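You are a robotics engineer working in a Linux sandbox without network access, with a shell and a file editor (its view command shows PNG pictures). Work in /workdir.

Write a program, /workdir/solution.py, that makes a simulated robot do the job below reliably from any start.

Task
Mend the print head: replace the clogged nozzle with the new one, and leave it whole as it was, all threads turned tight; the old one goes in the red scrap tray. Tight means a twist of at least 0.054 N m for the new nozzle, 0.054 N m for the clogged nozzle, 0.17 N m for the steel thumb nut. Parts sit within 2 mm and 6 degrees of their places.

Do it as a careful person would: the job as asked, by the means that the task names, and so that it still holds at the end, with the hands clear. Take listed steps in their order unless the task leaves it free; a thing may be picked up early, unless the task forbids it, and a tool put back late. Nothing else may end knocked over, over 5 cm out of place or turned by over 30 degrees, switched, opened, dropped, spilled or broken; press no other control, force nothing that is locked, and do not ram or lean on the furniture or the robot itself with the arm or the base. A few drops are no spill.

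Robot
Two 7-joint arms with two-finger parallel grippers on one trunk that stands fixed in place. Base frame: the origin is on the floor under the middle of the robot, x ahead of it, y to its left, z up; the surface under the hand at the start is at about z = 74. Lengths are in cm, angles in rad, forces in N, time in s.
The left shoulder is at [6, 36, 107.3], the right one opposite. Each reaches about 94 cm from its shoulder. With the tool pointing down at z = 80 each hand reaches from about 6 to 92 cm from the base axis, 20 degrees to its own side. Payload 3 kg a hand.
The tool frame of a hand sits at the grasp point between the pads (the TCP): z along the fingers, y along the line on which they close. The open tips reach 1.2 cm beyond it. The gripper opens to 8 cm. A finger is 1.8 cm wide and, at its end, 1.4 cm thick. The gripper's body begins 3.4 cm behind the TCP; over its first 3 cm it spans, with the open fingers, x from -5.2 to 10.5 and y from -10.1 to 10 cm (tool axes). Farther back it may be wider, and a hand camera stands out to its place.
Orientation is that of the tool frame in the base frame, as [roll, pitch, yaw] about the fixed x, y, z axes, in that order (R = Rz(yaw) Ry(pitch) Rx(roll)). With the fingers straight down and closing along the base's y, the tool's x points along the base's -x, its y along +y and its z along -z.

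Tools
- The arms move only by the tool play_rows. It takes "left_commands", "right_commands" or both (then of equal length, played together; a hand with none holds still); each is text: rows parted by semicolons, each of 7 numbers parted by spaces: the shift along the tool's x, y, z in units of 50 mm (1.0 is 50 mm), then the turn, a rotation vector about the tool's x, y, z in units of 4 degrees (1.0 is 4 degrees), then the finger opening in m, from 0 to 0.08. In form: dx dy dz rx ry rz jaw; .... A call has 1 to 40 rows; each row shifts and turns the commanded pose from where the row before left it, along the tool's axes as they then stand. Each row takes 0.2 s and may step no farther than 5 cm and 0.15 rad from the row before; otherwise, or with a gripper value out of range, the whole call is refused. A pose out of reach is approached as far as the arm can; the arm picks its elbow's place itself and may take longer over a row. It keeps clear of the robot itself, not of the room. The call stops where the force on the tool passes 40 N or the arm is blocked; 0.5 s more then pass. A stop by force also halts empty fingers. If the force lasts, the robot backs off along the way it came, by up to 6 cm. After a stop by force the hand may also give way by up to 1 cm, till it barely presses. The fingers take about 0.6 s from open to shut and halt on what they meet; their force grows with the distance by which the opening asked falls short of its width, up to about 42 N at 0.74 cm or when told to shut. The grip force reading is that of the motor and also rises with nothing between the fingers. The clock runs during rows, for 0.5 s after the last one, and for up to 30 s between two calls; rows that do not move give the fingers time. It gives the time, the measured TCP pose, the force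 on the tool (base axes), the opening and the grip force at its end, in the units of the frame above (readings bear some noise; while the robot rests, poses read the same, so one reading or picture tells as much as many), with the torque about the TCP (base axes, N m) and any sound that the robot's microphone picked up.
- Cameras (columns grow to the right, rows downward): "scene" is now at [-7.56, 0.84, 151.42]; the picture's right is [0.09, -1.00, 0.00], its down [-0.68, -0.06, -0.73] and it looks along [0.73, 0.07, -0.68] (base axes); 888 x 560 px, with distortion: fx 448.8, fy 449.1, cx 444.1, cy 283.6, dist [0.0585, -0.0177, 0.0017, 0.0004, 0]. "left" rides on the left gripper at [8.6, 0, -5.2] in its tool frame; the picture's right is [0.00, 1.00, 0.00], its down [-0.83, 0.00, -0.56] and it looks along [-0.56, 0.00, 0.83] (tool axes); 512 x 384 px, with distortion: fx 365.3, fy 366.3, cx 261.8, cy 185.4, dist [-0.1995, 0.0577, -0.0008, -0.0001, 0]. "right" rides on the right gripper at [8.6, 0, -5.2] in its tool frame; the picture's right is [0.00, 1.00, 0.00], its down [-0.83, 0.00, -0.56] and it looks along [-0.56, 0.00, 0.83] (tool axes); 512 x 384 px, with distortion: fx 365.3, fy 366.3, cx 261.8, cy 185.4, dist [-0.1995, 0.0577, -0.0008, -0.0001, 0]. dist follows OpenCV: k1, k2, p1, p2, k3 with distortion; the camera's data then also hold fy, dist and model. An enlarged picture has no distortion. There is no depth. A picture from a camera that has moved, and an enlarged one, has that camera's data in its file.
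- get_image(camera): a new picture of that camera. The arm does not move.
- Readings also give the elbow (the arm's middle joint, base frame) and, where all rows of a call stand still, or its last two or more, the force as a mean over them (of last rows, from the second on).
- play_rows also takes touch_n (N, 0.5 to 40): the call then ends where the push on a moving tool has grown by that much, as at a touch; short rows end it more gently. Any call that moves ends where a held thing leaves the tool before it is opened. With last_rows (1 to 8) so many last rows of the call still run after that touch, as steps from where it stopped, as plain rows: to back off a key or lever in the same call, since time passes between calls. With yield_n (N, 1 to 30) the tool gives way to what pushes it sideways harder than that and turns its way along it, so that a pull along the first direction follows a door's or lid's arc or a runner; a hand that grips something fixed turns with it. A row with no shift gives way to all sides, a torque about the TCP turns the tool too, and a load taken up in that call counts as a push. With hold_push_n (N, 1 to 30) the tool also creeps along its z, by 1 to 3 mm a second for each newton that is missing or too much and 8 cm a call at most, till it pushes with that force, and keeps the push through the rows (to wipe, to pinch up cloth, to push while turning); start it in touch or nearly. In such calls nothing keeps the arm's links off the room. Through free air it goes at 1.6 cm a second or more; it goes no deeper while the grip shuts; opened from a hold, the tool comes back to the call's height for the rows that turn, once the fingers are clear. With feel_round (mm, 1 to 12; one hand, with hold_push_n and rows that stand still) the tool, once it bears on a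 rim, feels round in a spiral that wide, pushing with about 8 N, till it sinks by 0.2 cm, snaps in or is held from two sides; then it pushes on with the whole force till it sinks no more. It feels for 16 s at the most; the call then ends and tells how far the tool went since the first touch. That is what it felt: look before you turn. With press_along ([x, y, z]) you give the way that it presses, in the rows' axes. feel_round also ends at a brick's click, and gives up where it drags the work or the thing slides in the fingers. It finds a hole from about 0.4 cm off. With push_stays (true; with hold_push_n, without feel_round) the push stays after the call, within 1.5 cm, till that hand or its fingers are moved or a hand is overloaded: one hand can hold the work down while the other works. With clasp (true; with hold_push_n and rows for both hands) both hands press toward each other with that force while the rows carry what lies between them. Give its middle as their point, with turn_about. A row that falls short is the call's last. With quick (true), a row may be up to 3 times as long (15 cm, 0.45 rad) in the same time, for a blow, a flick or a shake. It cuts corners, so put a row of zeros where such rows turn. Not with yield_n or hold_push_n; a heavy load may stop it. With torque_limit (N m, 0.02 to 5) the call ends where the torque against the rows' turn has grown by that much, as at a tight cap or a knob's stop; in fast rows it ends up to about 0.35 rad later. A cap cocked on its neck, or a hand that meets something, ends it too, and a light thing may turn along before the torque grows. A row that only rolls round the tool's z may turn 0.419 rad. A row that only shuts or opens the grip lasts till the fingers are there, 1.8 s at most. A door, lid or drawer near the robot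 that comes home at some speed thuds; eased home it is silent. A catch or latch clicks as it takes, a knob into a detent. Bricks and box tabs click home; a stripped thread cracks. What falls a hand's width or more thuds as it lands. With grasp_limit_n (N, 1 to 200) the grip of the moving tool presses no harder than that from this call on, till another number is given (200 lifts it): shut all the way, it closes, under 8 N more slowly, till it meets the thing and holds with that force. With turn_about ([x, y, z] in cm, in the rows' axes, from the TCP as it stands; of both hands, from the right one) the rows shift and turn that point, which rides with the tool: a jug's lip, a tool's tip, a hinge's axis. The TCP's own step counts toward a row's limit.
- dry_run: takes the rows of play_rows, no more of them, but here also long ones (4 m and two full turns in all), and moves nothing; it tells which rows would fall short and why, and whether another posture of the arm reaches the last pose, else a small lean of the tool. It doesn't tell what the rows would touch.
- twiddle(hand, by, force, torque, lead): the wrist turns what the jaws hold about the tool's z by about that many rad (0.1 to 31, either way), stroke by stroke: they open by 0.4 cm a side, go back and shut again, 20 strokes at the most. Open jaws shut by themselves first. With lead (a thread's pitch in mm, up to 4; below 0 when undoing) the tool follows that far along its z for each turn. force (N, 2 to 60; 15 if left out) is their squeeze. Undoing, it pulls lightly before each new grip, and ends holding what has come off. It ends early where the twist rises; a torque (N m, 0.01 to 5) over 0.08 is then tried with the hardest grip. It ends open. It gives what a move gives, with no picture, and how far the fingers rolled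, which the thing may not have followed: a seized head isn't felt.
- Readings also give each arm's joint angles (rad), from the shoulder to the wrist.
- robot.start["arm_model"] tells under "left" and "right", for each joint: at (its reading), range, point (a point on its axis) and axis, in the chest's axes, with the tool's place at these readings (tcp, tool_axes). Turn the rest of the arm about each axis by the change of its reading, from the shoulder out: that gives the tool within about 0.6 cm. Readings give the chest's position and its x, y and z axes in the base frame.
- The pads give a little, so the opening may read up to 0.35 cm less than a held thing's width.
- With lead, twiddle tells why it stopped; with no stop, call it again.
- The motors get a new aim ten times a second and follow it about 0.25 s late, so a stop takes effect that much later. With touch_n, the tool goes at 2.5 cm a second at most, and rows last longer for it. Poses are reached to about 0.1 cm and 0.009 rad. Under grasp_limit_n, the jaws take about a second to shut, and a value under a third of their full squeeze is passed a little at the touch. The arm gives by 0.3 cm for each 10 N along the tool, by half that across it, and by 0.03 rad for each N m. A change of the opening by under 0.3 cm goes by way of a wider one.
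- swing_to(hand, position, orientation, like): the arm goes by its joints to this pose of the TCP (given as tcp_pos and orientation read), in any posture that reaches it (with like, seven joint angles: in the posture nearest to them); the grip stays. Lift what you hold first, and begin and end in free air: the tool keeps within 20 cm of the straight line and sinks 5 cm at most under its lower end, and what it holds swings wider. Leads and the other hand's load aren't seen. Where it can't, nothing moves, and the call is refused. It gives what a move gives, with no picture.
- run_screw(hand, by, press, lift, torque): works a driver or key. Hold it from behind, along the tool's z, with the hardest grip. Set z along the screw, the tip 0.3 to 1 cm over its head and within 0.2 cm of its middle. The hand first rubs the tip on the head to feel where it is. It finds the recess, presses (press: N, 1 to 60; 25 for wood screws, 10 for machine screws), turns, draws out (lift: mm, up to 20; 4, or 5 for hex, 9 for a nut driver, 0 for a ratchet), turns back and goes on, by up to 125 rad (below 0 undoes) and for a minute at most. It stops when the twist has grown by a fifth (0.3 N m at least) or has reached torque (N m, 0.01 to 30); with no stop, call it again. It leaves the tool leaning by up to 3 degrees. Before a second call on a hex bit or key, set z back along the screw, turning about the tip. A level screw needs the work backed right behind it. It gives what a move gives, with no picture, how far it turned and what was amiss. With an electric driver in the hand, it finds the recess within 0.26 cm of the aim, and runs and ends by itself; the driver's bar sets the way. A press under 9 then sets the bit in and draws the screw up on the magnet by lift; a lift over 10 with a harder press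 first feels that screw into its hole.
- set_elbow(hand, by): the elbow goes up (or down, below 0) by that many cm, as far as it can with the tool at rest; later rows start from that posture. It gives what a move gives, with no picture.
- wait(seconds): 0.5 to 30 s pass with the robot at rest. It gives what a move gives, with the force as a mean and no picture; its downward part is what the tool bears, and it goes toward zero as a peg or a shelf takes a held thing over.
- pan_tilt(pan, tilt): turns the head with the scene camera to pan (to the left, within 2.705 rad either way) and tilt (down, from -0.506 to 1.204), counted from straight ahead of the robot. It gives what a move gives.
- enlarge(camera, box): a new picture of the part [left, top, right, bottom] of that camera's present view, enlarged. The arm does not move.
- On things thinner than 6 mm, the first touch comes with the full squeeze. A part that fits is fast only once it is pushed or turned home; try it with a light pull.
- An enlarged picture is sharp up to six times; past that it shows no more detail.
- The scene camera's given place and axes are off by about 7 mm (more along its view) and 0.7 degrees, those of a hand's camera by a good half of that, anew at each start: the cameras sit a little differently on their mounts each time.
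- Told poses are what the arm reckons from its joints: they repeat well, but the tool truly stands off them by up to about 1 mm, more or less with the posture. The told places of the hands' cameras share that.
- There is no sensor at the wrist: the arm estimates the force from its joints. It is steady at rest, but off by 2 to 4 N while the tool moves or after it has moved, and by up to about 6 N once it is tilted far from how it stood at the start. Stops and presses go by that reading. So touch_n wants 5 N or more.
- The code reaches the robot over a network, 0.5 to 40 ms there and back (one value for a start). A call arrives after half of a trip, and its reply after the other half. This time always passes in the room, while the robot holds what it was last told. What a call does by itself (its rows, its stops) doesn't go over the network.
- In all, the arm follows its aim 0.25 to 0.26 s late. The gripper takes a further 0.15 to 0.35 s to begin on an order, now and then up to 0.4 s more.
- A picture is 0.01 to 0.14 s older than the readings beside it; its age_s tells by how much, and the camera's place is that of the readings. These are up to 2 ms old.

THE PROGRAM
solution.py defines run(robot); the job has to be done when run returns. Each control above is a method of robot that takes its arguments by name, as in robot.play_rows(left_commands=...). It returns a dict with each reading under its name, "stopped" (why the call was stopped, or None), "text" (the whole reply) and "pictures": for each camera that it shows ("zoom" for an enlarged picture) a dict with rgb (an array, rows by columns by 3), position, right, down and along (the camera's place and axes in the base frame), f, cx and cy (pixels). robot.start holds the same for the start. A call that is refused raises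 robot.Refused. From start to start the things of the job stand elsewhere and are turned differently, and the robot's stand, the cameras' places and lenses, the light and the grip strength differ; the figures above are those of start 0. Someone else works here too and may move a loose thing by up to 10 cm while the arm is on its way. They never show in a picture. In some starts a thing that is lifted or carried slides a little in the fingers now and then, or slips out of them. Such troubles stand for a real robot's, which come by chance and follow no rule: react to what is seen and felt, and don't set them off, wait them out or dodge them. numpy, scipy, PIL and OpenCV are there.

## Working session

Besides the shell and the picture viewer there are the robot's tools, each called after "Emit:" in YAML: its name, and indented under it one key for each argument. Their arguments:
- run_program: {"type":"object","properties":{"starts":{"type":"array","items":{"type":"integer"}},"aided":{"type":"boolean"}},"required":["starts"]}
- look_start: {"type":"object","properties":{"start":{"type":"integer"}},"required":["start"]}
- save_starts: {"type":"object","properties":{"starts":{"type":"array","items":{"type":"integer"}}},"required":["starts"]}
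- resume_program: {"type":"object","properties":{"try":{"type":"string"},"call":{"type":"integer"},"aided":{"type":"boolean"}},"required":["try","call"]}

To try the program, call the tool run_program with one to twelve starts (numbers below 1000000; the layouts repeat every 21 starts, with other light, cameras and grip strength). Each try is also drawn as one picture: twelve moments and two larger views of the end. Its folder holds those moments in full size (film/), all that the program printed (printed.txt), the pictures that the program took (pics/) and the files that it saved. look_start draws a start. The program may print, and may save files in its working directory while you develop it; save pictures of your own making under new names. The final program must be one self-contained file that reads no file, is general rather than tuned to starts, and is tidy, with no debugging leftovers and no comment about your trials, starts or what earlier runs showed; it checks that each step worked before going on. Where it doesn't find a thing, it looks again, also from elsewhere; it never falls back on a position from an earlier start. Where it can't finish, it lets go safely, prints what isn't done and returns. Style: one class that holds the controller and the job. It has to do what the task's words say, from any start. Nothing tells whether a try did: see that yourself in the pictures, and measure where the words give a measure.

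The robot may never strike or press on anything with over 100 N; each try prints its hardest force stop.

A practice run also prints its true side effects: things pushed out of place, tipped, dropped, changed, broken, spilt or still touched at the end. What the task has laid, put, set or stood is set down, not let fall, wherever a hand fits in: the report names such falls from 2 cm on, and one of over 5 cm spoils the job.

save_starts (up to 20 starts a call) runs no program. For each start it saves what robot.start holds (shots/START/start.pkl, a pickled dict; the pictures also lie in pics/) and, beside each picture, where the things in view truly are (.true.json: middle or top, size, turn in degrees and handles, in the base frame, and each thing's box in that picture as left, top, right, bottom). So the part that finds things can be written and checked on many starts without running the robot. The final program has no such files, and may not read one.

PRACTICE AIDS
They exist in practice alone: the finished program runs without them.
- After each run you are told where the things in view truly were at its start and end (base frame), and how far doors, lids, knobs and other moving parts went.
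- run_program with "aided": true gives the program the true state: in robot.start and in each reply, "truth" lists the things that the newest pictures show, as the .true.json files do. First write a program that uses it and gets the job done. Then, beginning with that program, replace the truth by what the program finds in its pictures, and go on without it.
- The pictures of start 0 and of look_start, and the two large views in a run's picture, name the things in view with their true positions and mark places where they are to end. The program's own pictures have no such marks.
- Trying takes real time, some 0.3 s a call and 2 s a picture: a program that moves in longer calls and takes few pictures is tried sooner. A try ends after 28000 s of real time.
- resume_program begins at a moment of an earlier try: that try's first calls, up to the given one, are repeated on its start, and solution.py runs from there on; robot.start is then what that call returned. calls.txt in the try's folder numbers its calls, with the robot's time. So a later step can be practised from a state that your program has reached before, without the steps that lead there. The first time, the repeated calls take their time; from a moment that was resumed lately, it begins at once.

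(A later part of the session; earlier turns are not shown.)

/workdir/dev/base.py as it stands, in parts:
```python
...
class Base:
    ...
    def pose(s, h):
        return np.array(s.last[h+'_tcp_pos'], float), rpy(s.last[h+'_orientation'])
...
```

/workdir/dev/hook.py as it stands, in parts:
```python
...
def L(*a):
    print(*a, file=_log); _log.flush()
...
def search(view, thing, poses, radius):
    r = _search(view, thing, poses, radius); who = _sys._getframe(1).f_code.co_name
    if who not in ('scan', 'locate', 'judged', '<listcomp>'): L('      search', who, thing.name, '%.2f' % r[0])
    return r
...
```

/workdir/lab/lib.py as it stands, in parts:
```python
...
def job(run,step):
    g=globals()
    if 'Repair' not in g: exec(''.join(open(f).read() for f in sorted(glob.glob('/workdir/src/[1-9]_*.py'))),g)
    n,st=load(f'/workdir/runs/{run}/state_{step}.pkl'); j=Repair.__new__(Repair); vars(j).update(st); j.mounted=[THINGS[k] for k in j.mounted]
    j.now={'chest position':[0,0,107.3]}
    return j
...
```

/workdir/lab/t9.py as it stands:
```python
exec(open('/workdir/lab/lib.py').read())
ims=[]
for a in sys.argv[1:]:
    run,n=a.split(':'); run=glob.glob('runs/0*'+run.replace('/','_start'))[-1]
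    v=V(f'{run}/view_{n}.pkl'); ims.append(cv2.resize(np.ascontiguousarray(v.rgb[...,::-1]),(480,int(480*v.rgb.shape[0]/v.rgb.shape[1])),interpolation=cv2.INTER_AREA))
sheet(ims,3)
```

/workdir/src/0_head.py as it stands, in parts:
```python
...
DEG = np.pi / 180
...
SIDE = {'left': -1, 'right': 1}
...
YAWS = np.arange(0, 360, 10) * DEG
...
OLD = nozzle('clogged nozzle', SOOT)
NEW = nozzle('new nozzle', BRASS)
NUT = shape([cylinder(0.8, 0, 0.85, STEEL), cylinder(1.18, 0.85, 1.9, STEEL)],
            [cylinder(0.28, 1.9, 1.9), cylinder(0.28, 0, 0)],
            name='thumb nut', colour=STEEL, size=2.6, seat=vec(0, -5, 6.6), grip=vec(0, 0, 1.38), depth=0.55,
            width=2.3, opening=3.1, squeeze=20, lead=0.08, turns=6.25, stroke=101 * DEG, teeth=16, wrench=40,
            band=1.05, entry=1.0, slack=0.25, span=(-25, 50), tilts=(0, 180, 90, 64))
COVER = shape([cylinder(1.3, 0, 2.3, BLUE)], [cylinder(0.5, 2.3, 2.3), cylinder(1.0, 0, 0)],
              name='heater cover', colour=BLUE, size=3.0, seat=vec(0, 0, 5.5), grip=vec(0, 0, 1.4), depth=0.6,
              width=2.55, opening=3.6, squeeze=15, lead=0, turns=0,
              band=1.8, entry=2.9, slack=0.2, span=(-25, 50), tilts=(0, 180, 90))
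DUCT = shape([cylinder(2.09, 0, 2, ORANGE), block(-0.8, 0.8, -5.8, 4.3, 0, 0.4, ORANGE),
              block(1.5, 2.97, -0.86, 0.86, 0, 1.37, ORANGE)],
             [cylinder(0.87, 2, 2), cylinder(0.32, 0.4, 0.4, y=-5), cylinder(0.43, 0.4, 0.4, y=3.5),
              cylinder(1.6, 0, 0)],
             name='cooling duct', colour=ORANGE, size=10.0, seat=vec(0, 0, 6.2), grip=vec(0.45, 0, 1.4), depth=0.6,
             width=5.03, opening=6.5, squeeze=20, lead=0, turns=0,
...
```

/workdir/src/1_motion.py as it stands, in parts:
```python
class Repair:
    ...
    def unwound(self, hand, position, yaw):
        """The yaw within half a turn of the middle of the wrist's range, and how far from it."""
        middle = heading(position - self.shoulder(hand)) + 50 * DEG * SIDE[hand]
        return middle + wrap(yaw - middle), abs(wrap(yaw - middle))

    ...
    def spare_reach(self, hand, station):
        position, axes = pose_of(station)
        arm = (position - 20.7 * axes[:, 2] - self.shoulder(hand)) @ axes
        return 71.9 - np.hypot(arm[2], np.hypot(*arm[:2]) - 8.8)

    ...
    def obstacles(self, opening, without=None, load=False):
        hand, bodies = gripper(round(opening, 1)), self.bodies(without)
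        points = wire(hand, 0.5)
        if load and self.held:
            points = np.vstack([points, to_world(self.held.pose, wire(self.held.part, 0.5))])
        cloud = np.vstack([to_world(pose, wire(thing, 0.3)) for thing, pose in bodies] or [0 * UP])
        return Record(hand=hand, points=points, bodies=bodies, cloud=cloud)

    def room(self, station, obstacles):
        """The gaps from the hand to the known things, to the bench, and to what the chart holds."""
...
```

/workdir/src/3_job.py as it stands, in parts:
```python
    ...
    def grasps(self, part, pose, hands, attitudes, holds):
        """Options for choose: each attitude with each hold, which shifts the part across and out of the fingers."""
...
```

Emit:
run_program:
  starts: [35,41,27,29,24,30,32,38]
  aided: true

```text
start 35: the program ran to its end; ended at 596 s after 289 calls; force stops 0; side effects: none; picture: runs/028_start35/film.png
truly, at the start (base frame, cm): cooling duct middle [76.4, 5.2, 81.2], turned -90.0 degrees; new nozzle middle [92.4, -13.4, 76.0], turned -5.0 degrees; silicone heater cover middle [76.0, 6.0, 80.7], turned -90.0 degrees; steel thumb nut middle [76.0, 1.0, 81.5], turned -90.0 degrees; clogged nozzle middle [76.0, 6.0, 80.4], turned -90.0 degrees; red scrap tray top [77.0, 21.5, 74.4], turned -90.0 degrees; printed plant pot middle [65.0, -24.0, 76.4], turned -90.0 degrees; printed impeller middle [65.0, -33.0, 75.3], turned -70.0 degrees; shipping label middle [84.2, -29.3, 81.5], turned -45.0 degrees; label feeder middle [86.1, -27.4, 77.7], turned -45.0 degrees; red scrap tray middle [77.0, 21.5, 75.2], turned -90.0 degrees; small shipping carton left bottom flap middle [64.5, -48.0, 74.8], turned to 0.0 degrees (shut 90.0, open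 0.0); small shipping carton left wall middle [73.0, -48.0, 74.8], turned to 2.0 degrees (shut 90.0, open 0.0); small shipping carton front bottom flap middle [64.1, -51.5, 74.2], turned to 0.0 degrees (shut 90.0, open 0.0); small shipping carton middle [73.0, -51.5, 74.2], turned -90.0 degrees; small shipping carton left top flap middle [81.5, -48.0, 74.8], turned to 0.0 degrees (shut 90.0, open 0.0)
truly, at the end (base frame, cm): cooling duct middle [62.0, 4.9, 75.0], turned -92.0 degrees; new nozzle middle [79.4, 6.8, 78.9], turned 83.0 degrees; silicone heater cover middle [67.4, 13.8, 75.1], turned -91.0 degrees; steel thumb nut middle [68.1, -5.1, 74.9], turned -10.0 degrees; clogged nozzle middle [77.2, 21.8, 75.1], turned -30.0 degrees; red scrap tray top [77.0, 21.5, 74.4], turned -90.0 degrees
truly, parts that move: small shipping carton left bottom flap turns from 90 (shut) to 0 (open) degrees: 0 at the start, 0 to 0 on the way, 0 at the end; small shipping carton left wall turns from 90 (shut) to 0 (open) degrees: 2 at the start, 2 to 2 on the way, 2 at the end; small shipping carton front bottom flap turns from 90 (shut) to 0 (open) degrees: 0 at the start, 0 to 0 on the way, 0 at the end; small shipping carton left top flap turns from 90 (shut) to 0 (open) degrees: 0 at the start, 0 to 0 on the way, 0 at the end; small shipping carton front top flap turns from 90 (shut) to 0 (open) degrees: 0 at the start, 0 to 0 on the way, 0 at the end
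FAILED put on the new nozzle #285 RuntimeError('the fingers lost the new nozzle')
{'drops': 2, 'injected': 1, 'finds': 5, 'misses': 1, 'parks': 3, 'setins': 1}

start 41: the program ran to its end; ended at 1073 s after 580 calls; force stops 0; side effects: none; picture: runs/028_start41/film.png
truly, at the start (base frame, cm): cooling duct middle [81.4, 10.2, 81.2], turned -90.0 degrees; new nozzle middle [77.3, 12.3, 76.6], turned -53.0 degrees; silicone heater cover middle [81.0, 11.0, 80.7], turned -90.0 degrees; steel thumb nut middle [81.0, 6.0, 81.5], turned -90.0 degrees; clogged nozzle middle [81.0, 11.0, 80.4], turned -90.0 degrees; red scrap tray top [82.0, 26.5, 74.4], turned -90.0 degrees; printed plant pot middle [70.0, -19.0, 76.4], turned -90.0 degrees; printed impeller middle [70.0, -28.0, 75.3], turned -70.0 degrees; shipping label middle [89.2, -24.3, 81.5], turned -45.0 degrees; small shipping carton left bottom flap middle [69.5, -43.0, 74.8], turned to 0.0 degrees (shut 90.0, open 0.0); label feeder middle [91.1, -22.4, 77.7], turned -45.0 degrees; small shipping carton left wall middle [78.0, -43.0, 74.8], turned to 2.0 degrees (shut 90.0, open 0.0); small shipping carton front bottom flap middle [69.1, -46.5, 74.2], turned to 0.0 degrees (shut 90.0, open 0.0); small shipping carton middle [78.0, -46.5, 74.2], turned -90.0 degrees; small shipping carton left top flap middle [86.5, -43.0, 74.8], turned to 0.0 degrees (shut 90.0, open 0.0)
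truly, at the end (base frame, cm): cooling duct middle [81.4, 10.2, 81.2], turned -90.0 degrees; new nozzle middle [81.0, 11.0, 80.4], turned -9.0 degrees; silicone heater cover middle [81.0, 11.0, 80.7], turned -85.0 degrees; steel thumb nut middle [81.0, 6.0, 81.5], turned -49.0 degrees; clogged nozzle middle [81.8, 25.8, 75.1], turned -11.0 degrees; red scrap tray top [82.0, 26.5, 74.4], turned -90.0 degrees
truly, parts that move: small shipping carton left bottom flap turns from 90 (shut) to 0 (open) degrees: 0 at the start, 0 to 0 on the way, 0 at the end; small shipping carton left wall turns from 90 (shut) to 0 (open) degrees: 2 at the start, 2 to 2 on the way, 2 at the end; small shipping carton front bottom flap turns from 90 (shut) to 0 (open) degrees: 0 at the start, 0 to 0 on the way, 0 at the end; small shipping carton left top flap turns from 90 (shut) to 0 (open) degrees: 0 at the start, 0 to 0 on the way, 0 at the end
{'drops': 2, 'injected': 2, 'finds': 12, 'misses': 7, 'parks': 4, 'setins': 6, 'drags': 2, 'presses': 2}
done #580 t1073 real 1069

start 27: the program ran to its end; ended at 685 s after 354 calls; force stops 0; side effects: none; picture: runs/028_start27/film.png
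truly, at the start (base frame, cm): cooling duct middle [76.4, 0.2, 81.2], turned -90.0 degrees; new nozzle middle [77.0, -10.9, 76.0], turned 80.0 degrees; silicone heater cover middle [76.0, 1.0, 80.7], turned -90.0 degrees; steel thumb nut middle [76.0, -4.0, 81.5], turned -90.0 degrees; clogged nozzle middle [76.0, 1.0, 80.4], turned -90.0 degrees; red scrap tray top [77.0, 16.5, 74.4], turned -90.0 degrees; printed plant pot middle [65.0, -29.0, 76.4], turned -90.0 degrees; printed impeller middle [65.0, -38.0, 75.3], turned -70.0 degrees; shipping label middle [84.2, -34.3, 81.5], turned -45.0 degrees; red scrap tray middle [77.0, 16.5, 75.2], turned -90.0 degrees; label feeder middle [86.1, -32.4, 77.7], turned -45.0 degrees; small shipping carton left bottom flap middle [64.5, -53.0, 74.8], turned to 0.0 degrees (shut 90.0, open 0.0); small shipping carton left wall middle [73.0, -53.0, 74.8], turned to 2.0 degrees (shut 90.0, open 0.0); small shipping carton front bottom flap middle [64.1, -56.5, 74.2], turned to 0.0 degrees (shut 90.0, open 0.0)
truly, at the end (base frame, cm): cooling duct middle [76.5, 0.2, 81.2], turned -90.0 degrees; new nozzle middle [76.0, 1.0, 80.4], turned 84.0 degrees; silicone heater cover middle [76.0, 1.0, 80.7], turned -76.0 degrees; steel thumb nut middle [76.0, -4.0, 81.5], turned -37.0 degrees; clogged nozzle middle [76.2, 16.4, 75.2], turned 101.0 degrees; red scrap tray top [77.0, 16.5, 74.4], turned -90.0 degrees; printed impeller middle [65.0, -38.0, 75.3], turned -70.0 degrees; printed plant pot middle [65.0, -29.0, 76.4], turned -90.0 degrees
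truly, parts that move: small shipping carton left bottom flap turns from 90 (shut) to 0 (open) degrees: 0 at the start, 0 to 0 on the way, 0 at the end; small shipping carton left wall turns from 90 (shut) to 0 (open) degrees: 2 at the start, 2 to 2 on the way, 2 at the end; small shipping carton front bottom flap turns from 90 (shut) to 0 (open) degrees: 0 at the start, 0 to 0 on the way, 0 at the end; small shipping carton left top flap turns from 90 (shut) to 0 (open) degrees: 0 at the start, 0 to 0 on the way, 0 at the end
{'parks': 3, 'setins': 4}
done #354 t685 real 752

start 29: the program ran to its end; ended at 979 s after 530 calls; force stops 0; side effects: none; picture: runs/028_start29/film.png
truly, at the start (base frame, cm): cooling duct middle [68.0, -9.4, 81.2], turned -45.0 degrees; new nozzle middle [67.5, 2.6, 76.0], turned 89.0 degrees; silicone heater cover middle [67.2, -9.2, 80.7], turned -45.0 degrees; steel thumb nut middle [70.7, -12.7, 81.5], turned -45.0 degrees; clogged nozzle middle [67.2, -9.2, 80.4], turned -45.0 degrees; red scrap tray top [56.9, 2.5, 74.4], turned -45.0 degrees; leaflet middle [84.9, 14.4, 87.3], turned -48.0 degrees; red scrap tray middle [56.9, 2.5, 75.2], turned -45.0 degrees; printed plant pot middle [80.6, -38.2, 76.4], turned -45.0 degrees
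truly, at the end (base frame, cm): cooling duct middle [68.0, -9.4, 81.2], turned -45.0 degrees; new nozzle middle [67.2, -9.2, 80.4], turned 127.0 degrees; silicone heater cover middle [67.2, -9.2, 80.7], turned 50.0 degrees; steel thumb nut middle [70.7, -12.7, 81.5], turned 47.0 degrees; clogged nozzle middle [55.7, 2.6, 75.2], turned 122.0 degrees; red scrap tray top [57.0, 2.5, 74.4], turned -45.0 degrees
truly, parts that move: small shipping carton left wall turns from 90 (shut) to 0 (open) degrees: 2 at the start, 2 to 2 on the way, 2 at the end; small shipping carton left bottom flap turns from 90 (shut) to 0 (open) degrees: 0 at the start, 0 to 0 on the way, 0 at the end; small shipping carton left top flap turns from 90 (shut) to 0 (open) degrees: 0 at the start, 0 to 0 on the way, 0 at the end; small shipping carton front bottom flap turns from 90 (shut) to 0 (open) degrees: 0 at the start, 0 to 0 on the way, 0 at the end
{'drops': 7, 'injected': 7, 'finds': 7, 'parks': 3, 'setins': 11}
done #530 t979 real 974

start 24: the program ran to its end; ended at 578 s after 278 calls; force stops 2, the hardest at 51 N; side effects: none; picture: runs/028_start24/film.png
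truly, at the start (base frame, cm): cooling duct middle [76.4, -4.8, 81.2], turned -90.0 degrees; new nozzle middle [71.4, -13.8, 76.0], turned 158.0 degrees; silicone heater cover middle [76.0, -4.0, 80.7], turned -90.0 degrees; steel thumb nut middle [76.0, -9.0, 81.5], turned -90.0 degrees; clogged nozzle middle [76.0, -4.0, 80.4], turned -90.0 degrees; red scrap tray top [77.0, 11.5, 74.4], turned -90.0 degrees; printed plant pot middle [65.0, -34.0, 76.4], turned -90.0 degrees; printed impeller middle [65.0, -43.0, 75.3], turned -70.0 degrees; red scrap tray middle [77.0, 11.5, 75.2], turned -90.0 degrees; shipping label middle [84.2, -39.3, 81.5], turned -45.0 degrees; label feeder middle [86.1, -37.4, 77.7], turned -45.0 degrees; small shipping carton left bottom flap middle [64.5, -58.0, 74.8], turned to 0.0 degrees (shut 90.0, open 0.0)
truly, at the end (base frame, cm): cooling duct middle [64.1, 5.3, 75.0], turned -90.0 degrees; new nozzle middle [91.5, -3.8, 74.7], turned 35.0 degrees; silicone heater cover middle [65.0, -12.0, 75.1], turned -91.0 degrees; steel thumb nut middle [65.0, -4.4, 74.9], turned -37.0 degrees; clogged nozzle middle [76.8, 11.6, 75.2], turned 90.0 degrees; red scrap tray top [77.0, 11.5, 74.4], turned -90.0 degrees; printed plant pot middle [65.0, -34.0, 76.4], turned -90.0 degrees; printed impeller middle [65.0, -43.0, 75.3], turned -70.0 degrees
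truly, parts that move: small shipping carton left bottom flap turns from 90 (shut) to 0 (open) degrees: 0 at the start, 0 to 0 on the way, 0 at the end; small shipping carton left wall turns from 90 (shut) to 0 (open) degrees: 2 at the start, 2 to 2 on the way, 2 at the end; small shipping carton left top flap turns from 90 (shut) to 0 (open) degrees: 0 at the start, 0 to 0 on the way, 0 at the end
FAILED put on the new nozzle #275 RuntimeError('there is no room to take the new nozzle')
{'drops': 2, 'injected': 2, 'finds': 6, 'parks': 3, 'setins': 2, 'drags': 5, 'presses': 4, 'reach': 1}

start 30: the program ran to its end; ended at 821 s after 414 calls; force stops 0; side effects: none; picture: runs/028_start30/film.png
truly, at the start (base frame, cm): cooling duct middle [76.4, 10.2, 81.2], turned -90.0 degrees; new nozzle middle [75.1, -0.4, 76.0], turned -50.0 degrees; silicone heater cover middle [76.0, 11.0, 80.7], turned -90.0 degrees; steel thumb nut middle [76.0, 6.0, 81.5], turned -90.0 degrees; clogged nozzle middle [76.0, 11.0, 80.4], turned -90.0 degrees; red scrap tray top [77.0, 26.5, 74.4], turned -90.0 degrees; printed plant pot middle [65.0, -19.0, 76.4], turned -90.0 degrees; printed impeller middle [65.0, -28.0, 75.3], turned -70.0 degrees; shipping label middle [84.2, -24.3, 81.5], turned -45.0 degrees; small shipping carton left bottom flap middle [64.5, -43.0, 74.8], turned to 0.0 degrees (shut 90.0, open 0.0); label feeder middle [86.1, -22.4, 77.7], turned -45.0 degrees; small shipping carton left wall middle [73.0, -43.0, 74.8], turned to 2.0 degrees (shut 90.0, open 0.0); small shipping carton front bottom flap middle [64.1, -46.5, 74.2], turned to 0.0 degrees (shut 90.0, open 0.0); small shipping carton middle [73.0, -46.5, 74.2], turned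 -90.0 degrees; small shipping carton left top flap middle [81.5, -43.0, 74.8], turned to 0.0 degrees (shut 90.0, open 0.0); red scrap tray middle [77.0, 26.5, 75.2], turned -90.0 degrees
truly, at the end (base frame, cm): cooling duct middle [76.4, 10.3, 81.2], turned -90.0 degrees; new nozzle middle [76.0, 11.0, 80.4], turned -52.0 degrees; silicone heater cover middle [76.0, 11.0, 80.7], turned -84.0 degrees; steel thumb nut middle [76.0, 6.0, 81.5], turned -34.0 degrees; clogged nozzle middle [76.4, 27.8, 75.1], turned 156.0 degrees; red scrap tray top [77.0, 26.5, 74.4], turned -90.0 degrees; small shipping carton left bottom flap middle [64.5, -43.0, 74.8], turned to 0.0 degrees (shut 90.0, open 0.0)
truly, parts that move: small shipping carton left bottom flap turns from 90 (shut) to 0 (open) degrees: 0 at the start, 0 to 0 on the way, 0 at the end; small shipping carton left wall turns from 90 (shut) to 0 (open) degrees: 2 at the start, 2 to 2 on the way, 2 at the end; small shipping carton front bottom flap turns from 90 (shut) to 0 (open) degrees: 0 at the start, 0 to 0 on the way, 0 at the end; small shipping carton left top flap turns from 90 (shut) to 0 (open) degrees: 0 at the start, 0 to 0 on the way, 0 at the end; small shipping carton front top flap turns from 90 (shut) to 0 (open) degrees: 0 at the start, 0 to 0 on the way, 0 at the end
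{'drops': 2, 'injected': 2, 'finds': 3, 'parks': 4, 'setins': 7}
done #414 t821 real 876

start 32: the program ran to its end; ended at 851 s after 455 calls; force stops 0; side effects: none; picture: runs/028_start32/film.png
truly, at the start (base frame, cm): cooling duct middle [76.4, 5.2, 81.2], turned -90.0 degrees; new nozzle middle [75.8, -14.4, 76.0], turned -143.0 degrees; silicone heater cover middle [76.0, 6.0, 80.7], turned -90.0 degrees; steel thumb nut middle [76.0, 1.0, 81.5], turned -90.0 degrees; clogged nozzle middle [76.0, 6.0, 80.4], turned -90.0 degrees; red scrap tray top [77.0, 21.5, 74.4], turned -90.0 degrees; printed plant pot middle [65.0, -24.0, 76.4], turned -90.0 degrees; red scrap tray middle [77.0, 21.5, 75.2], turned -90.0 degrees; printed impeller middle [65.0, -33.0, 75.3], turned -70.0 degrees; shipping label middle [84.2, -29.3, 81.5], turned -45.0 degrees; label feeder middle [86.1, -27.4, 77.7], turned -45.0 degrees; small shipping carton left bottom flap middle [64.5, -48.0, 74.8], turned to 0.0 degrees (shut 90.0, open 0.0)
truly, at the end (base frame, cm): cooling duct middle [76.4, 5.3, 81.2], turned -90.0 degrees; new nozzle middle [76.0, 6.0, 80.4], turned -142.0 degrees; silicone heater cover middle [76.0, 6.0, 80.7], turned -83.0 degrees; steel thumb nut middle [76.0, 1.0, 81.5], turned 35.0 degrees; clogged nozzle middle [78.0, 21.6, 75.2], turned 150.0 degrees; red scrap tray top [77.0, 21.5, 74.4], turned -90.0 degrees; small shipping carton left bottom flap middle [64.5, -48.0, 74.8], turned to 0.0 degrees (shut 90.0, open 0.0)
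truly, parts that move: small shipping carton left bottom flap turns from 90 (shut) to 0 (open) degrees: 0 at the start, 0 to 0 on the way, 0 at the end; small shipping carton left top flap turns from 90 (shut) to 0 (open) degrees: 0 at the start, 0 to 0 on the way, 0 at the end; small shipping carton left wall turns from 90 (shut) to 0 (open) degrees: 2 at the start, 2 to 2 on the way, 2 at the end; small shipping carton front top flap turns from 90 (shut) to 0 (open) degrees: 0 at the start, 0 to 0 on the way, 0 at the end; small shipping carton front bottom flap turns from 90 (shut) to 0 (open) degrees: 0 at the start, 0 to 0 on the way, 0 at the end
{'finds': 1, 'parks': 3, 'setins': 4}
done #455 t851 real 907

start 38: the program ran to its end; ended at 1221 s after 583 calls; force stops 0; side effects: none; picture: runs/028_start38/film.png
truly, at the start (base frame, cm): cooling duct middle [76.4, 10.2, 81.2], turned -90.0 degrees; new nozzle middle [85.9, 28.2, 76.0], turned 59.0 degrees; silicone heater cover middle [76.0, 11.0, 80.7], turned -90.0 degrees; steel thumb nut middle [76.0, 6.0, 81.5], turned -90.0 degrees; clogged nozzle middle [76.0, 11.0, 80.4], turned -90.0 degrees; red scrap tray top [77.0, 26.5, 74.4], turned -90.0 degrees; printed plant pot middle [65.0, -19.0, 76.4], turned -90.0 degrees; shipping label middle [84.2, -24.3, 81.5], turned -45.0 degrees; printed impeller middle [65.0, -28.0, 75.3], turned -70.0 degrees; label feeder middle [86.1, -22.4, 77.7], turned -45.0 degrees; red scrap tray middle [77.0, 26.5, 75.2], turned -90.0 degrees
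truly, at the end (base frame, cm): cooling duct middle [76.4, 10.3, 81.2], turned -90.0 degrees; new nozzle middle [76.0, 11.0, 80.4], turned 63.0 degrees; silicone heater cover middle [76.0, 11.0, 80.7], turned 99.0 degrees; steel thumb nut middle [76.0, 6.0, 81.5], turned -104.0 degrees; clogged nozzle middle [77.7, 26.6, 75.2], turned 151.0 degrees; red scrap tray top [77.0, 26.5, 74.4], turned -90.0 degrees; small shipping carton left bottom flap middle [64.5, -43.0, 74.8], turned to 0.0 degrees (shut 90.0, open 0.0); small shipping carton front bottom flap middle [64.1, -46.5, 74.2], turned to 0.0 degrees (shut 90.0, open 0.0)
truly, parts that move: small shipping carton left bottom flap turns from 90 (shut) to 0 (open) degrees: 0 at the start, 0 to 0 on the way, 0 at the end; small shipping carton front bottom flap turns from 90 (shut) to 0 (open) degrees: 0 at the start, 0 to 0 on the way, 0 at the end; small shipping carton left wall turns from 90 (shut) to 0 (open) degrees: 2 at the start, 2 to 2 on the way, 2 at the end; small shipping carton left top flap turns from 90 (shut) to 0 (open) degrees: 0 at the start, 0 to 0 on the way, 0 at the end
{'drops': 6, 'injected': 4, 'finds': 10, 'parks': 9, 'setins': 12}
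done #583 t1221 real 1334
```

```bash
cd /workdir && cat > dev/lg.sh <<'EOF'
#!/bin/bash
# lg.sh dir [from-step] [width] [to-step]
grep -v "glide settle\|set_jaw\|wind_back\|> lower\|> let_go\|> close_on\|glide let_go\|fit calibrate\|search calibrate\|search close_look\|> seen_seated\|choose face\|> examine\|< examine True\|> put_away\|> check_load\|< check_load True\|< seen_seated True\|< close_on True\|follows\|fit tighten\|knurl\|  load \[\|fit check_head\|> pick_up\|< pick_up True\|< miss\|> set_in\|> press\|< drag\|choose plan_grasp 270\|carry\|scan .*\['0.[012]\|scan .* 0 \[\]" /workdir/runs/$1/log.txt | awk '!/^   #/ || /SLIP|heard|stopped|reach/' | sed -n "/^== ${2:-}/,/^== ${4:-99}/p" | sed "s/  */ /g; s/print head/head/; s/TRUE None//; s/\(lower -\?[0-9]*\.[0-9][0-9]\)[0-9e-]*/\1/; s/', '.*'\] TRUE/ TRUE/; s/new nozzle/NEW/; s/clogged nozzle/OLD/; s/thumb nut/NUT/; s/heater cover/COVER/; s/cooling duct/DUCT/; s/moved \[[^]]*\] //; s/ [0-9.]*s$//; s/axis \[[^]]*\] //; s/\([0-9]\.[0-9]\)[0-9]\([] ]\)/\1\2/g; s/\[ /[/g" | grep -v "< lower -\?0.0" | awk '/fit look/{ if (prev==$4) next; prev=$4 } {print}' | cut -c1-${3:-190}
EOF
dev/lg.sh 028_start35 5 170 | grep -v "^  *File\|^ *self\.\|^ *\^\|^ *r = \|Traceback"; echo; dev/lg.sh 028_start24 5 210 | grep -v "^  *File\|^ *self\.\|^ *\^\|^ *r = \|Traceback"
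```

```text
== 5 put on the NEW #203 t446 real 557
 choose plan_grasp 9504 right [91.6 -13.1 77.1] yaw 140 pitch 50 roll 20 cost 7.8 room [3. 0.1 0.5 ] spare -0.3
 choose plan_grasp 243 right [91.7 -13.3 77.3] yaw 140 pitch 50 roll 20 cost 7.6 room [3. 0.3 0.4] spare -0.3
 fit look NEW v209 0.6 [92.2 -13.3 76.0] yaw -90 tilt 0.0 TRUE ([92.4, -13.4, 76.0], -5.0, 0)
 < pick_up False
 > find #209 t460 NEW
 scan NEW v212 10 ['0.4 [91.9 -13.4 76.0] yaw -90 tilt 0.0 TRUE ([92.4, -13.4, 76.0], -5.0, 0)
 scan NEW v213 7 ['0.5 [92.1 -13.4 76.0] yaw -90 tilt 0.0 TRUE ([92.4, -13.4, 76.0], -5.0, 0)
 stance NEW [215, 217] 0.9 [92.3 -13.3 75.8] yaw -90 tilt 0.0 TRUE ([92.4, -13.4, 76.0], -5.0, 0)
 choose plan_grasp 9504 right [91.7 -13.2 77.4] yaw 140 pitch 50 roll 20 cost 9.5 room [3. 0.4 0.4] spare -0.3
 choose plan_grasp 243 right [91.6 -13.1 77.3] yaw 140 pitch 50 roll 20 cost 9.1 room [3. 0.3 0.5] spare -0.3
 fit look NEW v220 0.6 [92.3 -13.3 75.8] yaw -90 tilt 0.0 TRUE ([92.4, -13.4, 76.0], -5.0, 0)
 > miss #220 t485 NEW
 < pick_up False
 > find #222 t487 NEW
 scan NEW v226 10 ['0.4 [92.0 -13.4 76.0] yaw -90 tilt 0.0 TRUE ([92.4, -13.4, 76.0], -5.0, 0)
 scan NEW v227 7 ['0.5 [92.0 -13.4 76.0] yaw -90 tilt 0.0 TRUE ([92.4, -13.4, 76.0], -5.0, 0)
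 stance NEW [229, 231] 0.9 [92.3 -13.2 76.0] yaw -90 tilt 0.0 TRUE ([92.4, -13.4, 76.0], -5.0, 0)
 choose plan_grasp 9504 right [91.6 -12.9 77.1] yaw 140 pitch 50 roll 20 cost 10.8 room [3. 0.1 0.4] spare -0.4
 choose plan_grasp 243 right [91.5 -12.8 77.0] yaw 140 pitch 45 roll 20 cost 10.1 room [3. 0.4 0.3] spare -0.3
 fit look NEW v234 0.8 [92.4 -13.3 76.0] yaw -90 tilt 0.0 TRUE ([92.4, -13.4, 76.0], -5.0, 0)
 choose plan_grasp 243 right [91.8 -13.1 77.2] yaw 140 pitch 45 roll 20 cost 11.4 room [3. 0.6 0.0] spare -0.4
 fit look NEW v239 0.9 [92.3 -13.3 76.0] yaw -90 tilt 0.0 TRUE ([92.4, -13.4, 76.0], -5.0, 0)
 choose set_in 36 right [75.5 6.4 82.5] yaw 140 pitch 48 roll 0 cost 0.5 room [0.5 7.0 3. ] spare 1.8
 fit check_load NEW v248 0.5 [76.0 6.1 83.1] yaw -91 tilt 0.5 TRUE ([75.9, 5.9, 83.1], -9.0, 24)
 < lower 1.50
 fit check_load NEW v256 0.5 [76.0 5.9 83.0] yaw -91 tilt 1.3 TRUE ([75.8, 5.8, 83.1], -10.0, 25)
 < lower 0.75
 fit seen_seated NEW v265 0.4 [75.9 5.9 81.0] yaw -90 tilt 0.7 TRUE ([75.5, 5.7, 81.0], -20.0, 61)
 < set_in True
 > tighten #265 t546 NEW
 < tighten False
 > unscrew #279 t576 NEW
 try: step()
 ~~~~^^
 ~~~~~~~~~~~~^^^^^^
 raise RuntimeError('the fingers lost the %s' % part.name)
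RuntimeError: the fingers lost the NEW


== 5 put on the NEW #149 t338 real 440
 choose plan_grasp 9504 right [71.4 -13.8 77.5] yaw 70 pitch 0 roll 0 cost 0.0 room [1.0 2.3 2.2] spare 11.0
 fit look NEW v152 0.8 [71.4 -13.7 76.0] yaw -90 tilt 0.0 TRUE ([71.4, -13.8, 76.0], 158.0, 0)
 fit look NEW v155 0.9 [71.4 -13.7 76.0] yaw -90 tilt 0.0 TRUE ([71.4, -13.8, 76.0], 158.0, 0)
 choose set_in 36 right [76.0 -4.0 82.8] yaw 70 pitch -0 roll 0 cost 0.0 room [1.1 7.6 3. ] spare 3.6
 INJECT NEW [75.3 -5.5 84.5]
 DROPPED #160 {'NEW': array([76.1 , -4.06, 83.6])}
 < set_in False
 > find #160 t359 NEW
 stance NEW [163, 165] 0.1 [74.2 -1.0 75.2] yaw 79 tilt 90.0 TRUE ([79.5, -12.9, 74.8], 143.0, 90)
 < examine False
 scan NEW v167 5 ['0.3 [79.3 -14.6 74.7] yaw 10 tilt 90.0 TRUE ([79.5, -12.9, 74.8], 143.0, 90)
 scan NEW v168 1 ['0.3 [79.2 -14.5 74.7] yaw 10 tilt 90.0'] TRUE ([79.5, -12.9, 74.8], 143.0, 90)
 stance NEW [173, 175] 0.7 [79.6 -12.9 74.8] yaw 51 tilt 90.0 TRUE ([79.5, -12.9, 74.8], 143.0, 90)
 choose plan_grasp 56 right [79.0 -13.7 75.8] yaw 51 pitch -30 roll 0 cost 13.7 room [1.0 0.2 -1. ] spare 9.8
 choose plan_grasp 13 right [79.1 -13.5 75.8] yaw 51 pitch -30 roll 0 cost 12.7 room [0.8 0.2 -1.0] spare 9.6
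 fit look NEW v178 0.8 [79.5 -12.9 74.8] yaw 54 tilt 90.0 TRUE ([79.5, -12.9, 74.8], 143.0, 90)
 choose plan_grasp 13 right [78.9 -13.7 75.8] yaw 54 pitch -25 roll 0 cost 12.7 room [0.9 0.2 -0.9] spare 8.9
 fit look NEW v181 0.9 [79.5 -12.9 74.8] yaw 53 tilt 90.0 TRUE ([79.5, -12.9, 74.8], 143.0, 90)
 choose set_in 36 right [75.4 -3.2 82.2] yaw 130 pitch 65 roll 0 cost 1.3 room [0.4 5.4 3. ] spare 4.7
 INJECT NEW [76.3 -5.9 83.9]
 DROPPED #188 {'NEW': array([76.49, -5.78, 83.5 ])}
 < set_in False
 > find #188 t405 NEW
 stance NEW [191, 193] 0.1 [74.1 -1.1 75.3] yaw 80 tilt 90.0 TRUE ([86.3, -13.5, 74.8], 35.0, 90)
 < examine False
 scan NEW v195 12 ['0.3 [86.1 -13.3 74.7] yaw -130 tilt 90.0 TRUE ([86.3, -13.5, 74.8], 35.0, 90)
 scan NEW v196 1 ['0.3 [86.2 -13.3 74.7] yaw -150 tilt 90.0'] TRUE ([86.3, -13.5, 74.8], 35.0, 90)
 scan NEW v200 2 ['0.3 [86.4 -13.4 74.7] yaw -150 tilt 90.0 TRUE ([86.3, -13.5, 74.8], 35.0, 90)
 stance NEW [202, 204] 0.7 [86.3 -13.5 74.9] yaw -236 tilt 90.0 TRUE ([86.3, -13.5, 74.8], 35.0, 90)
 choose plan_grasp 56 None
 > drag #204 t429 NEW
 choose drag 1296 right [86.3 -14.2 76.6] yaw 20 pitch -20 roll 0 cost 0.3 room [1.2 1.2 1.4] spare 2.6
 < pick_up False
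 > find #209 t447 NEW
 scan NEW v212 13 ['0.3 [88.0 -11.8 74.7] yaw -150 tilt 90.0 TRUE ([88.0, -11.9, 74.7], -146.0, 90)
 scan NEW v213 2 ['0.4 [88.1 -11.8 74.7] yaw -150 tilt 90.0 TRUE ([88.0, -11.9, 74.7], -146.0, 90)
 scan NEW v216 7 ['0.4 [87.9 -11.9 74.7] yaw -150 tilt 90.0 TRUE ([88.0, -11.9, 74.7], -146.0, 90)
 stance NEW [219, 221] 0.8 [88.0 -11.9 74.7] yaw -238 tilt 90.0 TRUE ([88.0, -11.9, 74.7], -146.0, 90)
 choose plan_grasp 56 None
 > drag #221 t461 NEW
 choose drag 1296 right [87.9 -12.4 76.5 ] yaw 0 pitch -20 roll 0 cost 0.7 room [1.1 1.0 1.5] spare 0.3
 < lower 0.31
 #226 t477 press f [88.12, -9.58, 76.5] F [-0.8, 1.5, 1.7] w 0.2 T -0.0 stopped in row 11 (right hand): the force on the tool passed its limit at 51 N (the readings are from after the stop); the commanded pose 
 < pick_up False
 > find #227 t478 NEW
 scan NEW v231 11 ['0.4 [88.9 -11.3 74.7] yaw -150 tilt 90.0 TRUE ([88.9, -11.4, 74.7], -151.0, 90)
 scan NEW v232 2 ['0.4 [88.9 -11.3 74.7] yaw -150 tilt 90.0 TRUE ([88.9, -11.4, 74.7], -151.0, 90)
 stance NEW [234, 236] 0.7 [88.9 -11.4 74.8] yaw -61 tilt 90.0 TRUE ([88.9, -11.4, 74.7], -151.0, 90)
 choose plan_grasp 56 None
 > drag #236 t489 NEW
 choose drag 1296 right [88.8 -12.3 76.5] yaw 0 pitch -20 roll -20 cost 2.0 room [1.7 0.6 0.5] spare 0.5
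 < lower 0.12
 #243 t512 glide drag [88.3, -8.76, 77.8] F [-0.6, 0.6, -0.1] w 0.3 T -0.0 stopped in row 5 (right hand): the force on the tool passed its limit at 41 N (the readings are from after the stop); the commanded pos
 < pick_up False
 > find #243 t512 NEW
 scan NEW v247 11 ['0.3 [88.4 -8.6 74.7] yaw -130 tilt 90.0 TRUE ([88.9, -8.5, 74.7], -146.0, 90)
 scan NEW v248 2 ['0.4 [88.9 -8.4 74.7] yaw -150 tilt 90.0 TRUE ([88.9, -8.5, 74.7], -146.0, 90)
 stance NEW [254, 256] 0.8 [88.9 -8.5 74.8] yaw -237 tilt 90.0 TRUE ([88.9, -8.5, 74.7], -146.0, 90)
 choose plan_grasp 56 None
 > drag #256 t526 NEW
 choose drag 1296 right [88.8 -9.3 76.5 ] yaw 170 pitch 20 roll 20 cost 3.4 room [3. 0.5 0.2] spare 0.1
 < lower 0.12
 < pick_up False
 > find #262 t547 NEW
 scan NEW v266 9 ['0.3 [91.2 -3.9 74.7] yaw -130 tilt 90.0 TRUE ([91.5, -3.8, 74.7], 35.0, 90)
 scan NEW v267 1 ['0.3 [91.5 -3.7 74.7] yaw -130 tilt 90.0'] TRUE ([91.5, -3.8, 74.7], 35.0, 90)
 stance NEW [273, 275] 0.7 [91.5 -3.8 74.8] yaw -232 tilt 90.0 TRUE ([91.5, -3.8, 74.7], 35.0, 90)
 choose plan_grasp 56 None
 > drag #275 t567 NEW
 choose drag 1296 None
 try: step()
 ~~~~^^
 if sought and self.in_seat(part) or (self.held or self.pick_up(part, sought)) and self.set_in():
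 ~~~~~~~~~~~~^^^^^^^^^^^^^^
 return self.drag(part)
 ~~~~~~~~~^^^^^^
 raise RuntimeError('there is no room to take the %s' % part.name)
RuntimeError: there is no room to take the NEW
```

```bash
cd /workdir && grep -B1 "DROPPED" runs/028_start3[58]/log.txt | grep -v "^--" | cut -c1-170 | sed 's/  */ /g'; cat > lab/t15.py <<'EOF'
exec(open('/workdir/lab/lib.py').read())
j=job(sys.argv[1],int(sys.argv[2])); part=NEW; pose=j.lies[part.name]; print(pose[0])
ob=j.obstacles(part.opening,part); j.hand=j.main
rows=[]
for c,h,s,_ in j.grasps(part,pose,SIDE,list(product(YAWS,np.arange(-30,51,10)*DEG,np.arange(-20,21,10)*DEG)),[(0,0)]):
    s[3],tw=j.unwound(h,s[:3],s[3]); sp=j.spare_reach(h,s)
    if sp<-1.5 or tw>165*DEG: continue
    r=j.room(s,ob); rows.append((min(r[0],r[1]+1,r[2],1.3)+min(sp,0.5)-0.1*c,h,s[3:]/DEG,round(c,1),round(sp,1),round(tw/DEG),np.array(r)))
for r in sorted(rows,key=lambda r:-r[0])[:14]: print(*r[1:])
EOF
python3 lab/t15.py 028_start35 5; python3 lab/t9.py 28/35:4 28/35:234 28/35:239 28/35:248 28/35:256 28/35:265
```

```text
runs/028_start35/log.txt- #119 t278 glide pull_off [76.43, 6.01, 85.81] F [-0.6, 0.0, -0.7] w 3.04 T -0.02 SLIP 
runs/028_start35/log.txt: DROPPED #120 {'cooling duct': array([76.43, 5.99, 85.26])}
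runs/028_start35/log.txt- INJECT heater cover [67.53 13.72 78.76]
runs/028_start35/log.txt: DROPPED #161 {'heater cover': array([66.51, 14.6 , 76.85])}
runs/028_start38/log.txt- #86 t218 travel lower_load [71.67, -0.6, 80.82] F [-0.7, -0.4, 0.0] w 0.0 T -0.05 {'heard': 'thud'}
runs/028_start38/log.txt: DROPPED #87 {'thumb nut': array([71.54, -0.59, 80.26])}
runs/028_start38/log.txt- INJECT heater cover [71.21 15.29 83.51]
runs/028_start38/log.txt: DROPPED #119 {'heater cover': array([69.32, 17.01, 80.55])}
runs/028_start38/log.txt- #272 t575 travel set_in [74.5, 11.02, 87.89] F [-2.3, -1.1, -0.8] w 0.0 T -0.09 {'heard': 'thud'}
runs/028_start38/log.txt: DROPPED #273 {'cooling duct': array([74.5 , 11.01, 87.33])}
runs/028_start38/log.txt- INJECT thumb nut [74.95 4.64 84.03]
runs/028_start38/log.txt: DROPPED #316 {'thumb nut': array([75.87, 6.13, 83.45])}
runs/028_start38/log.txt- #377 t820 travel lower_load [71.99, -2.19, 77.31] F [-2.0, 0.6, -1.2] w 0.0 T -0.15 SLIP 
runs/028_start38/log.txt: DROPPED #378 {'thumb nut': array([72.48, -1.29, 76.81])}
runs/028_start38/log.txt- #433 t931 travel lower_load [72.13, -1.64, 77.51] F [-3.2, 0.3, 1.4] w 0.0 T -0.3 SLIP 
runs/028_start38/log.txt: DROPPED #434 {'thumb nut': array([72.44, -1.39, 77.19])}
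[ 92.25 -13.43  74.01]
right [140.  50.  20.] 5.2 -0.3 75 [3.   0.13 0.5 ]
right [200.  40. -20.] 5.1 0.6 135 [ 3.    0.95 -0.56]
right [210.  40. -10.] 4.7 0.6 145 [ 3.    1.34 -0.74]
right [ 30. -30.  10.] 4.4 -0.5 35 [3.   1.44 0.17]
right [210.  30. -10.] 4.6 -0.5 145 [3.   1.44 0.17]
right [ 20. -30.  20.] 4.8 -0.6 45 [3.   1.04 0.25]
right [200.  30. -20.] 5.0 -0.6 135 [3.   1.04 0.25]
right [220.  40. -20.] 5.2 0.8 155 [ 3.    0.95 -0.98]
right [220.  40. -10.] 4.7 0.5 155 [ 3.    1.34 -1.04]
right [210.  40. -20.] 5.2 0.8 145 [ 3.    0.95 -1.06]
right [140.  40.  20.] 5.0 -0.3 75 [ 3.    0.95 -0.4 ]
right [ 40. -30.  20.] 4.8 0.1 25 [ 3.    1.04 -0.76]
right [220.  30. -20.] 5.0 0.1 155 [ 3.    1.04 -0.74]
right [140.  50.  10.] 4.8 -1.4 75 [3.   1.26 0.64]
```

View /workdir/tmp/m.png

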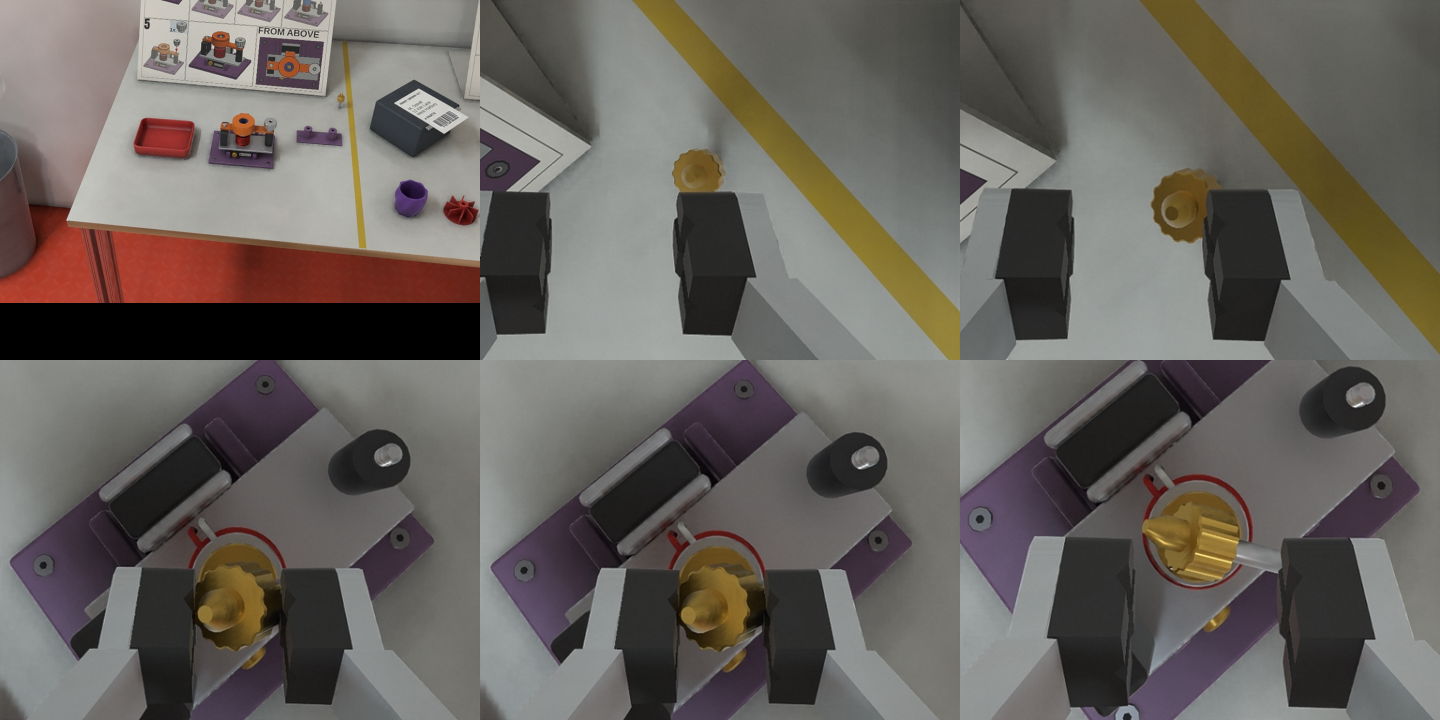

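```bash
cd /workdir && python3 - <<'EOF'
import re,glob
for run in sorted(glob.glob('runs/02[3-8]*')):
    try: L=open(run+'/log.txt').read().split('\n')
    except: continue
    plan=None
    for i,l in enumerate(L):
        m=re.search(r'choose plan_grasp \d+ \w+ .* yaw (\S+) pitch (\S+) roll (\S+)',l)
        if m: plan=m.groups()
        if '< pick_up True' in l and plan and abs(float(plan[2]))>1:
            nxt=[x for x in L[i:i+40] if 'fit check_load' in x][:1]; w=[re.search(r' w (\S+)',x).group(1) for x in L[i:i+60] if ' w ' in x][:1]
            print(run[5:],plan,w,re.sub(r' +',' ',re.sub(r'moved \[.*?\] \[.*?\]','',nxt[0]))[16:] if nxt else '')
EOF
```

```text
023_start2 ('25', '-15', '20') ['1.39'] new nozzle v157 0.64 yaw -93 tilt 0.9 TRUE ([76.0, -8.9, 82.9], -134.0, 2)
024_start14 ('-90', '-30', '-5') ['4.99'] 
024_start14 ('200', '35', '-15') ['1.39'] new nozzle v350 0.85 yaw -89 tilt 1.9 TRUE ([76.2, 6.2, 83.0], -4.0, 3)
024_start9 ('-210', '-15', '15') ['2.24'] thumb nut v336 0.33 yaw -63 tilt 0.3 TRUE ([76.3, 6.1, 82.9], -126.0, 1)
025_start23 ('20', '-15', '20') ['1.38'] new nozzle v221 0.81 yaw -89 tilt 1.5 TRUE ([76.1, -8.9, 83.0], -132.0, 1)
025_start26 ('65', '0', '15') ['1.41'] new nozzle v173 0.85 yaw -75 tilt 0.7 TRUE ([60.2, -16.4, 83.1], -75.0, 1)
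025_start31 ('-30', '-10', '5') ['1.39'] new nozzle v180 0.67 yaw -90 tilt 1.4 TRUE ([75.9, 5.9, 83.1], -95.0, 1)
025_start33 ('101', '-35', '5') ['5.02'] cooling duct v337 0.57 yaw -45 tilt 0.1 TRUE ([67.9, -9.3, 83.9], -45.0, 5)
028_start35 ('140', '45', '20') ['1.65'] new nozzle v248 0.58 yaw -91 tilt 0.5 TRUE ([75.9, 5.9, 83.1], -9.0, 24)
028_start41 ('-109', '50', '-5') ['5.05'] cooling duct v487 0.87 yaw -90 tilt 0.6 TRUE ([81.3, 10.4, 83.8], -90.0, 1)
```

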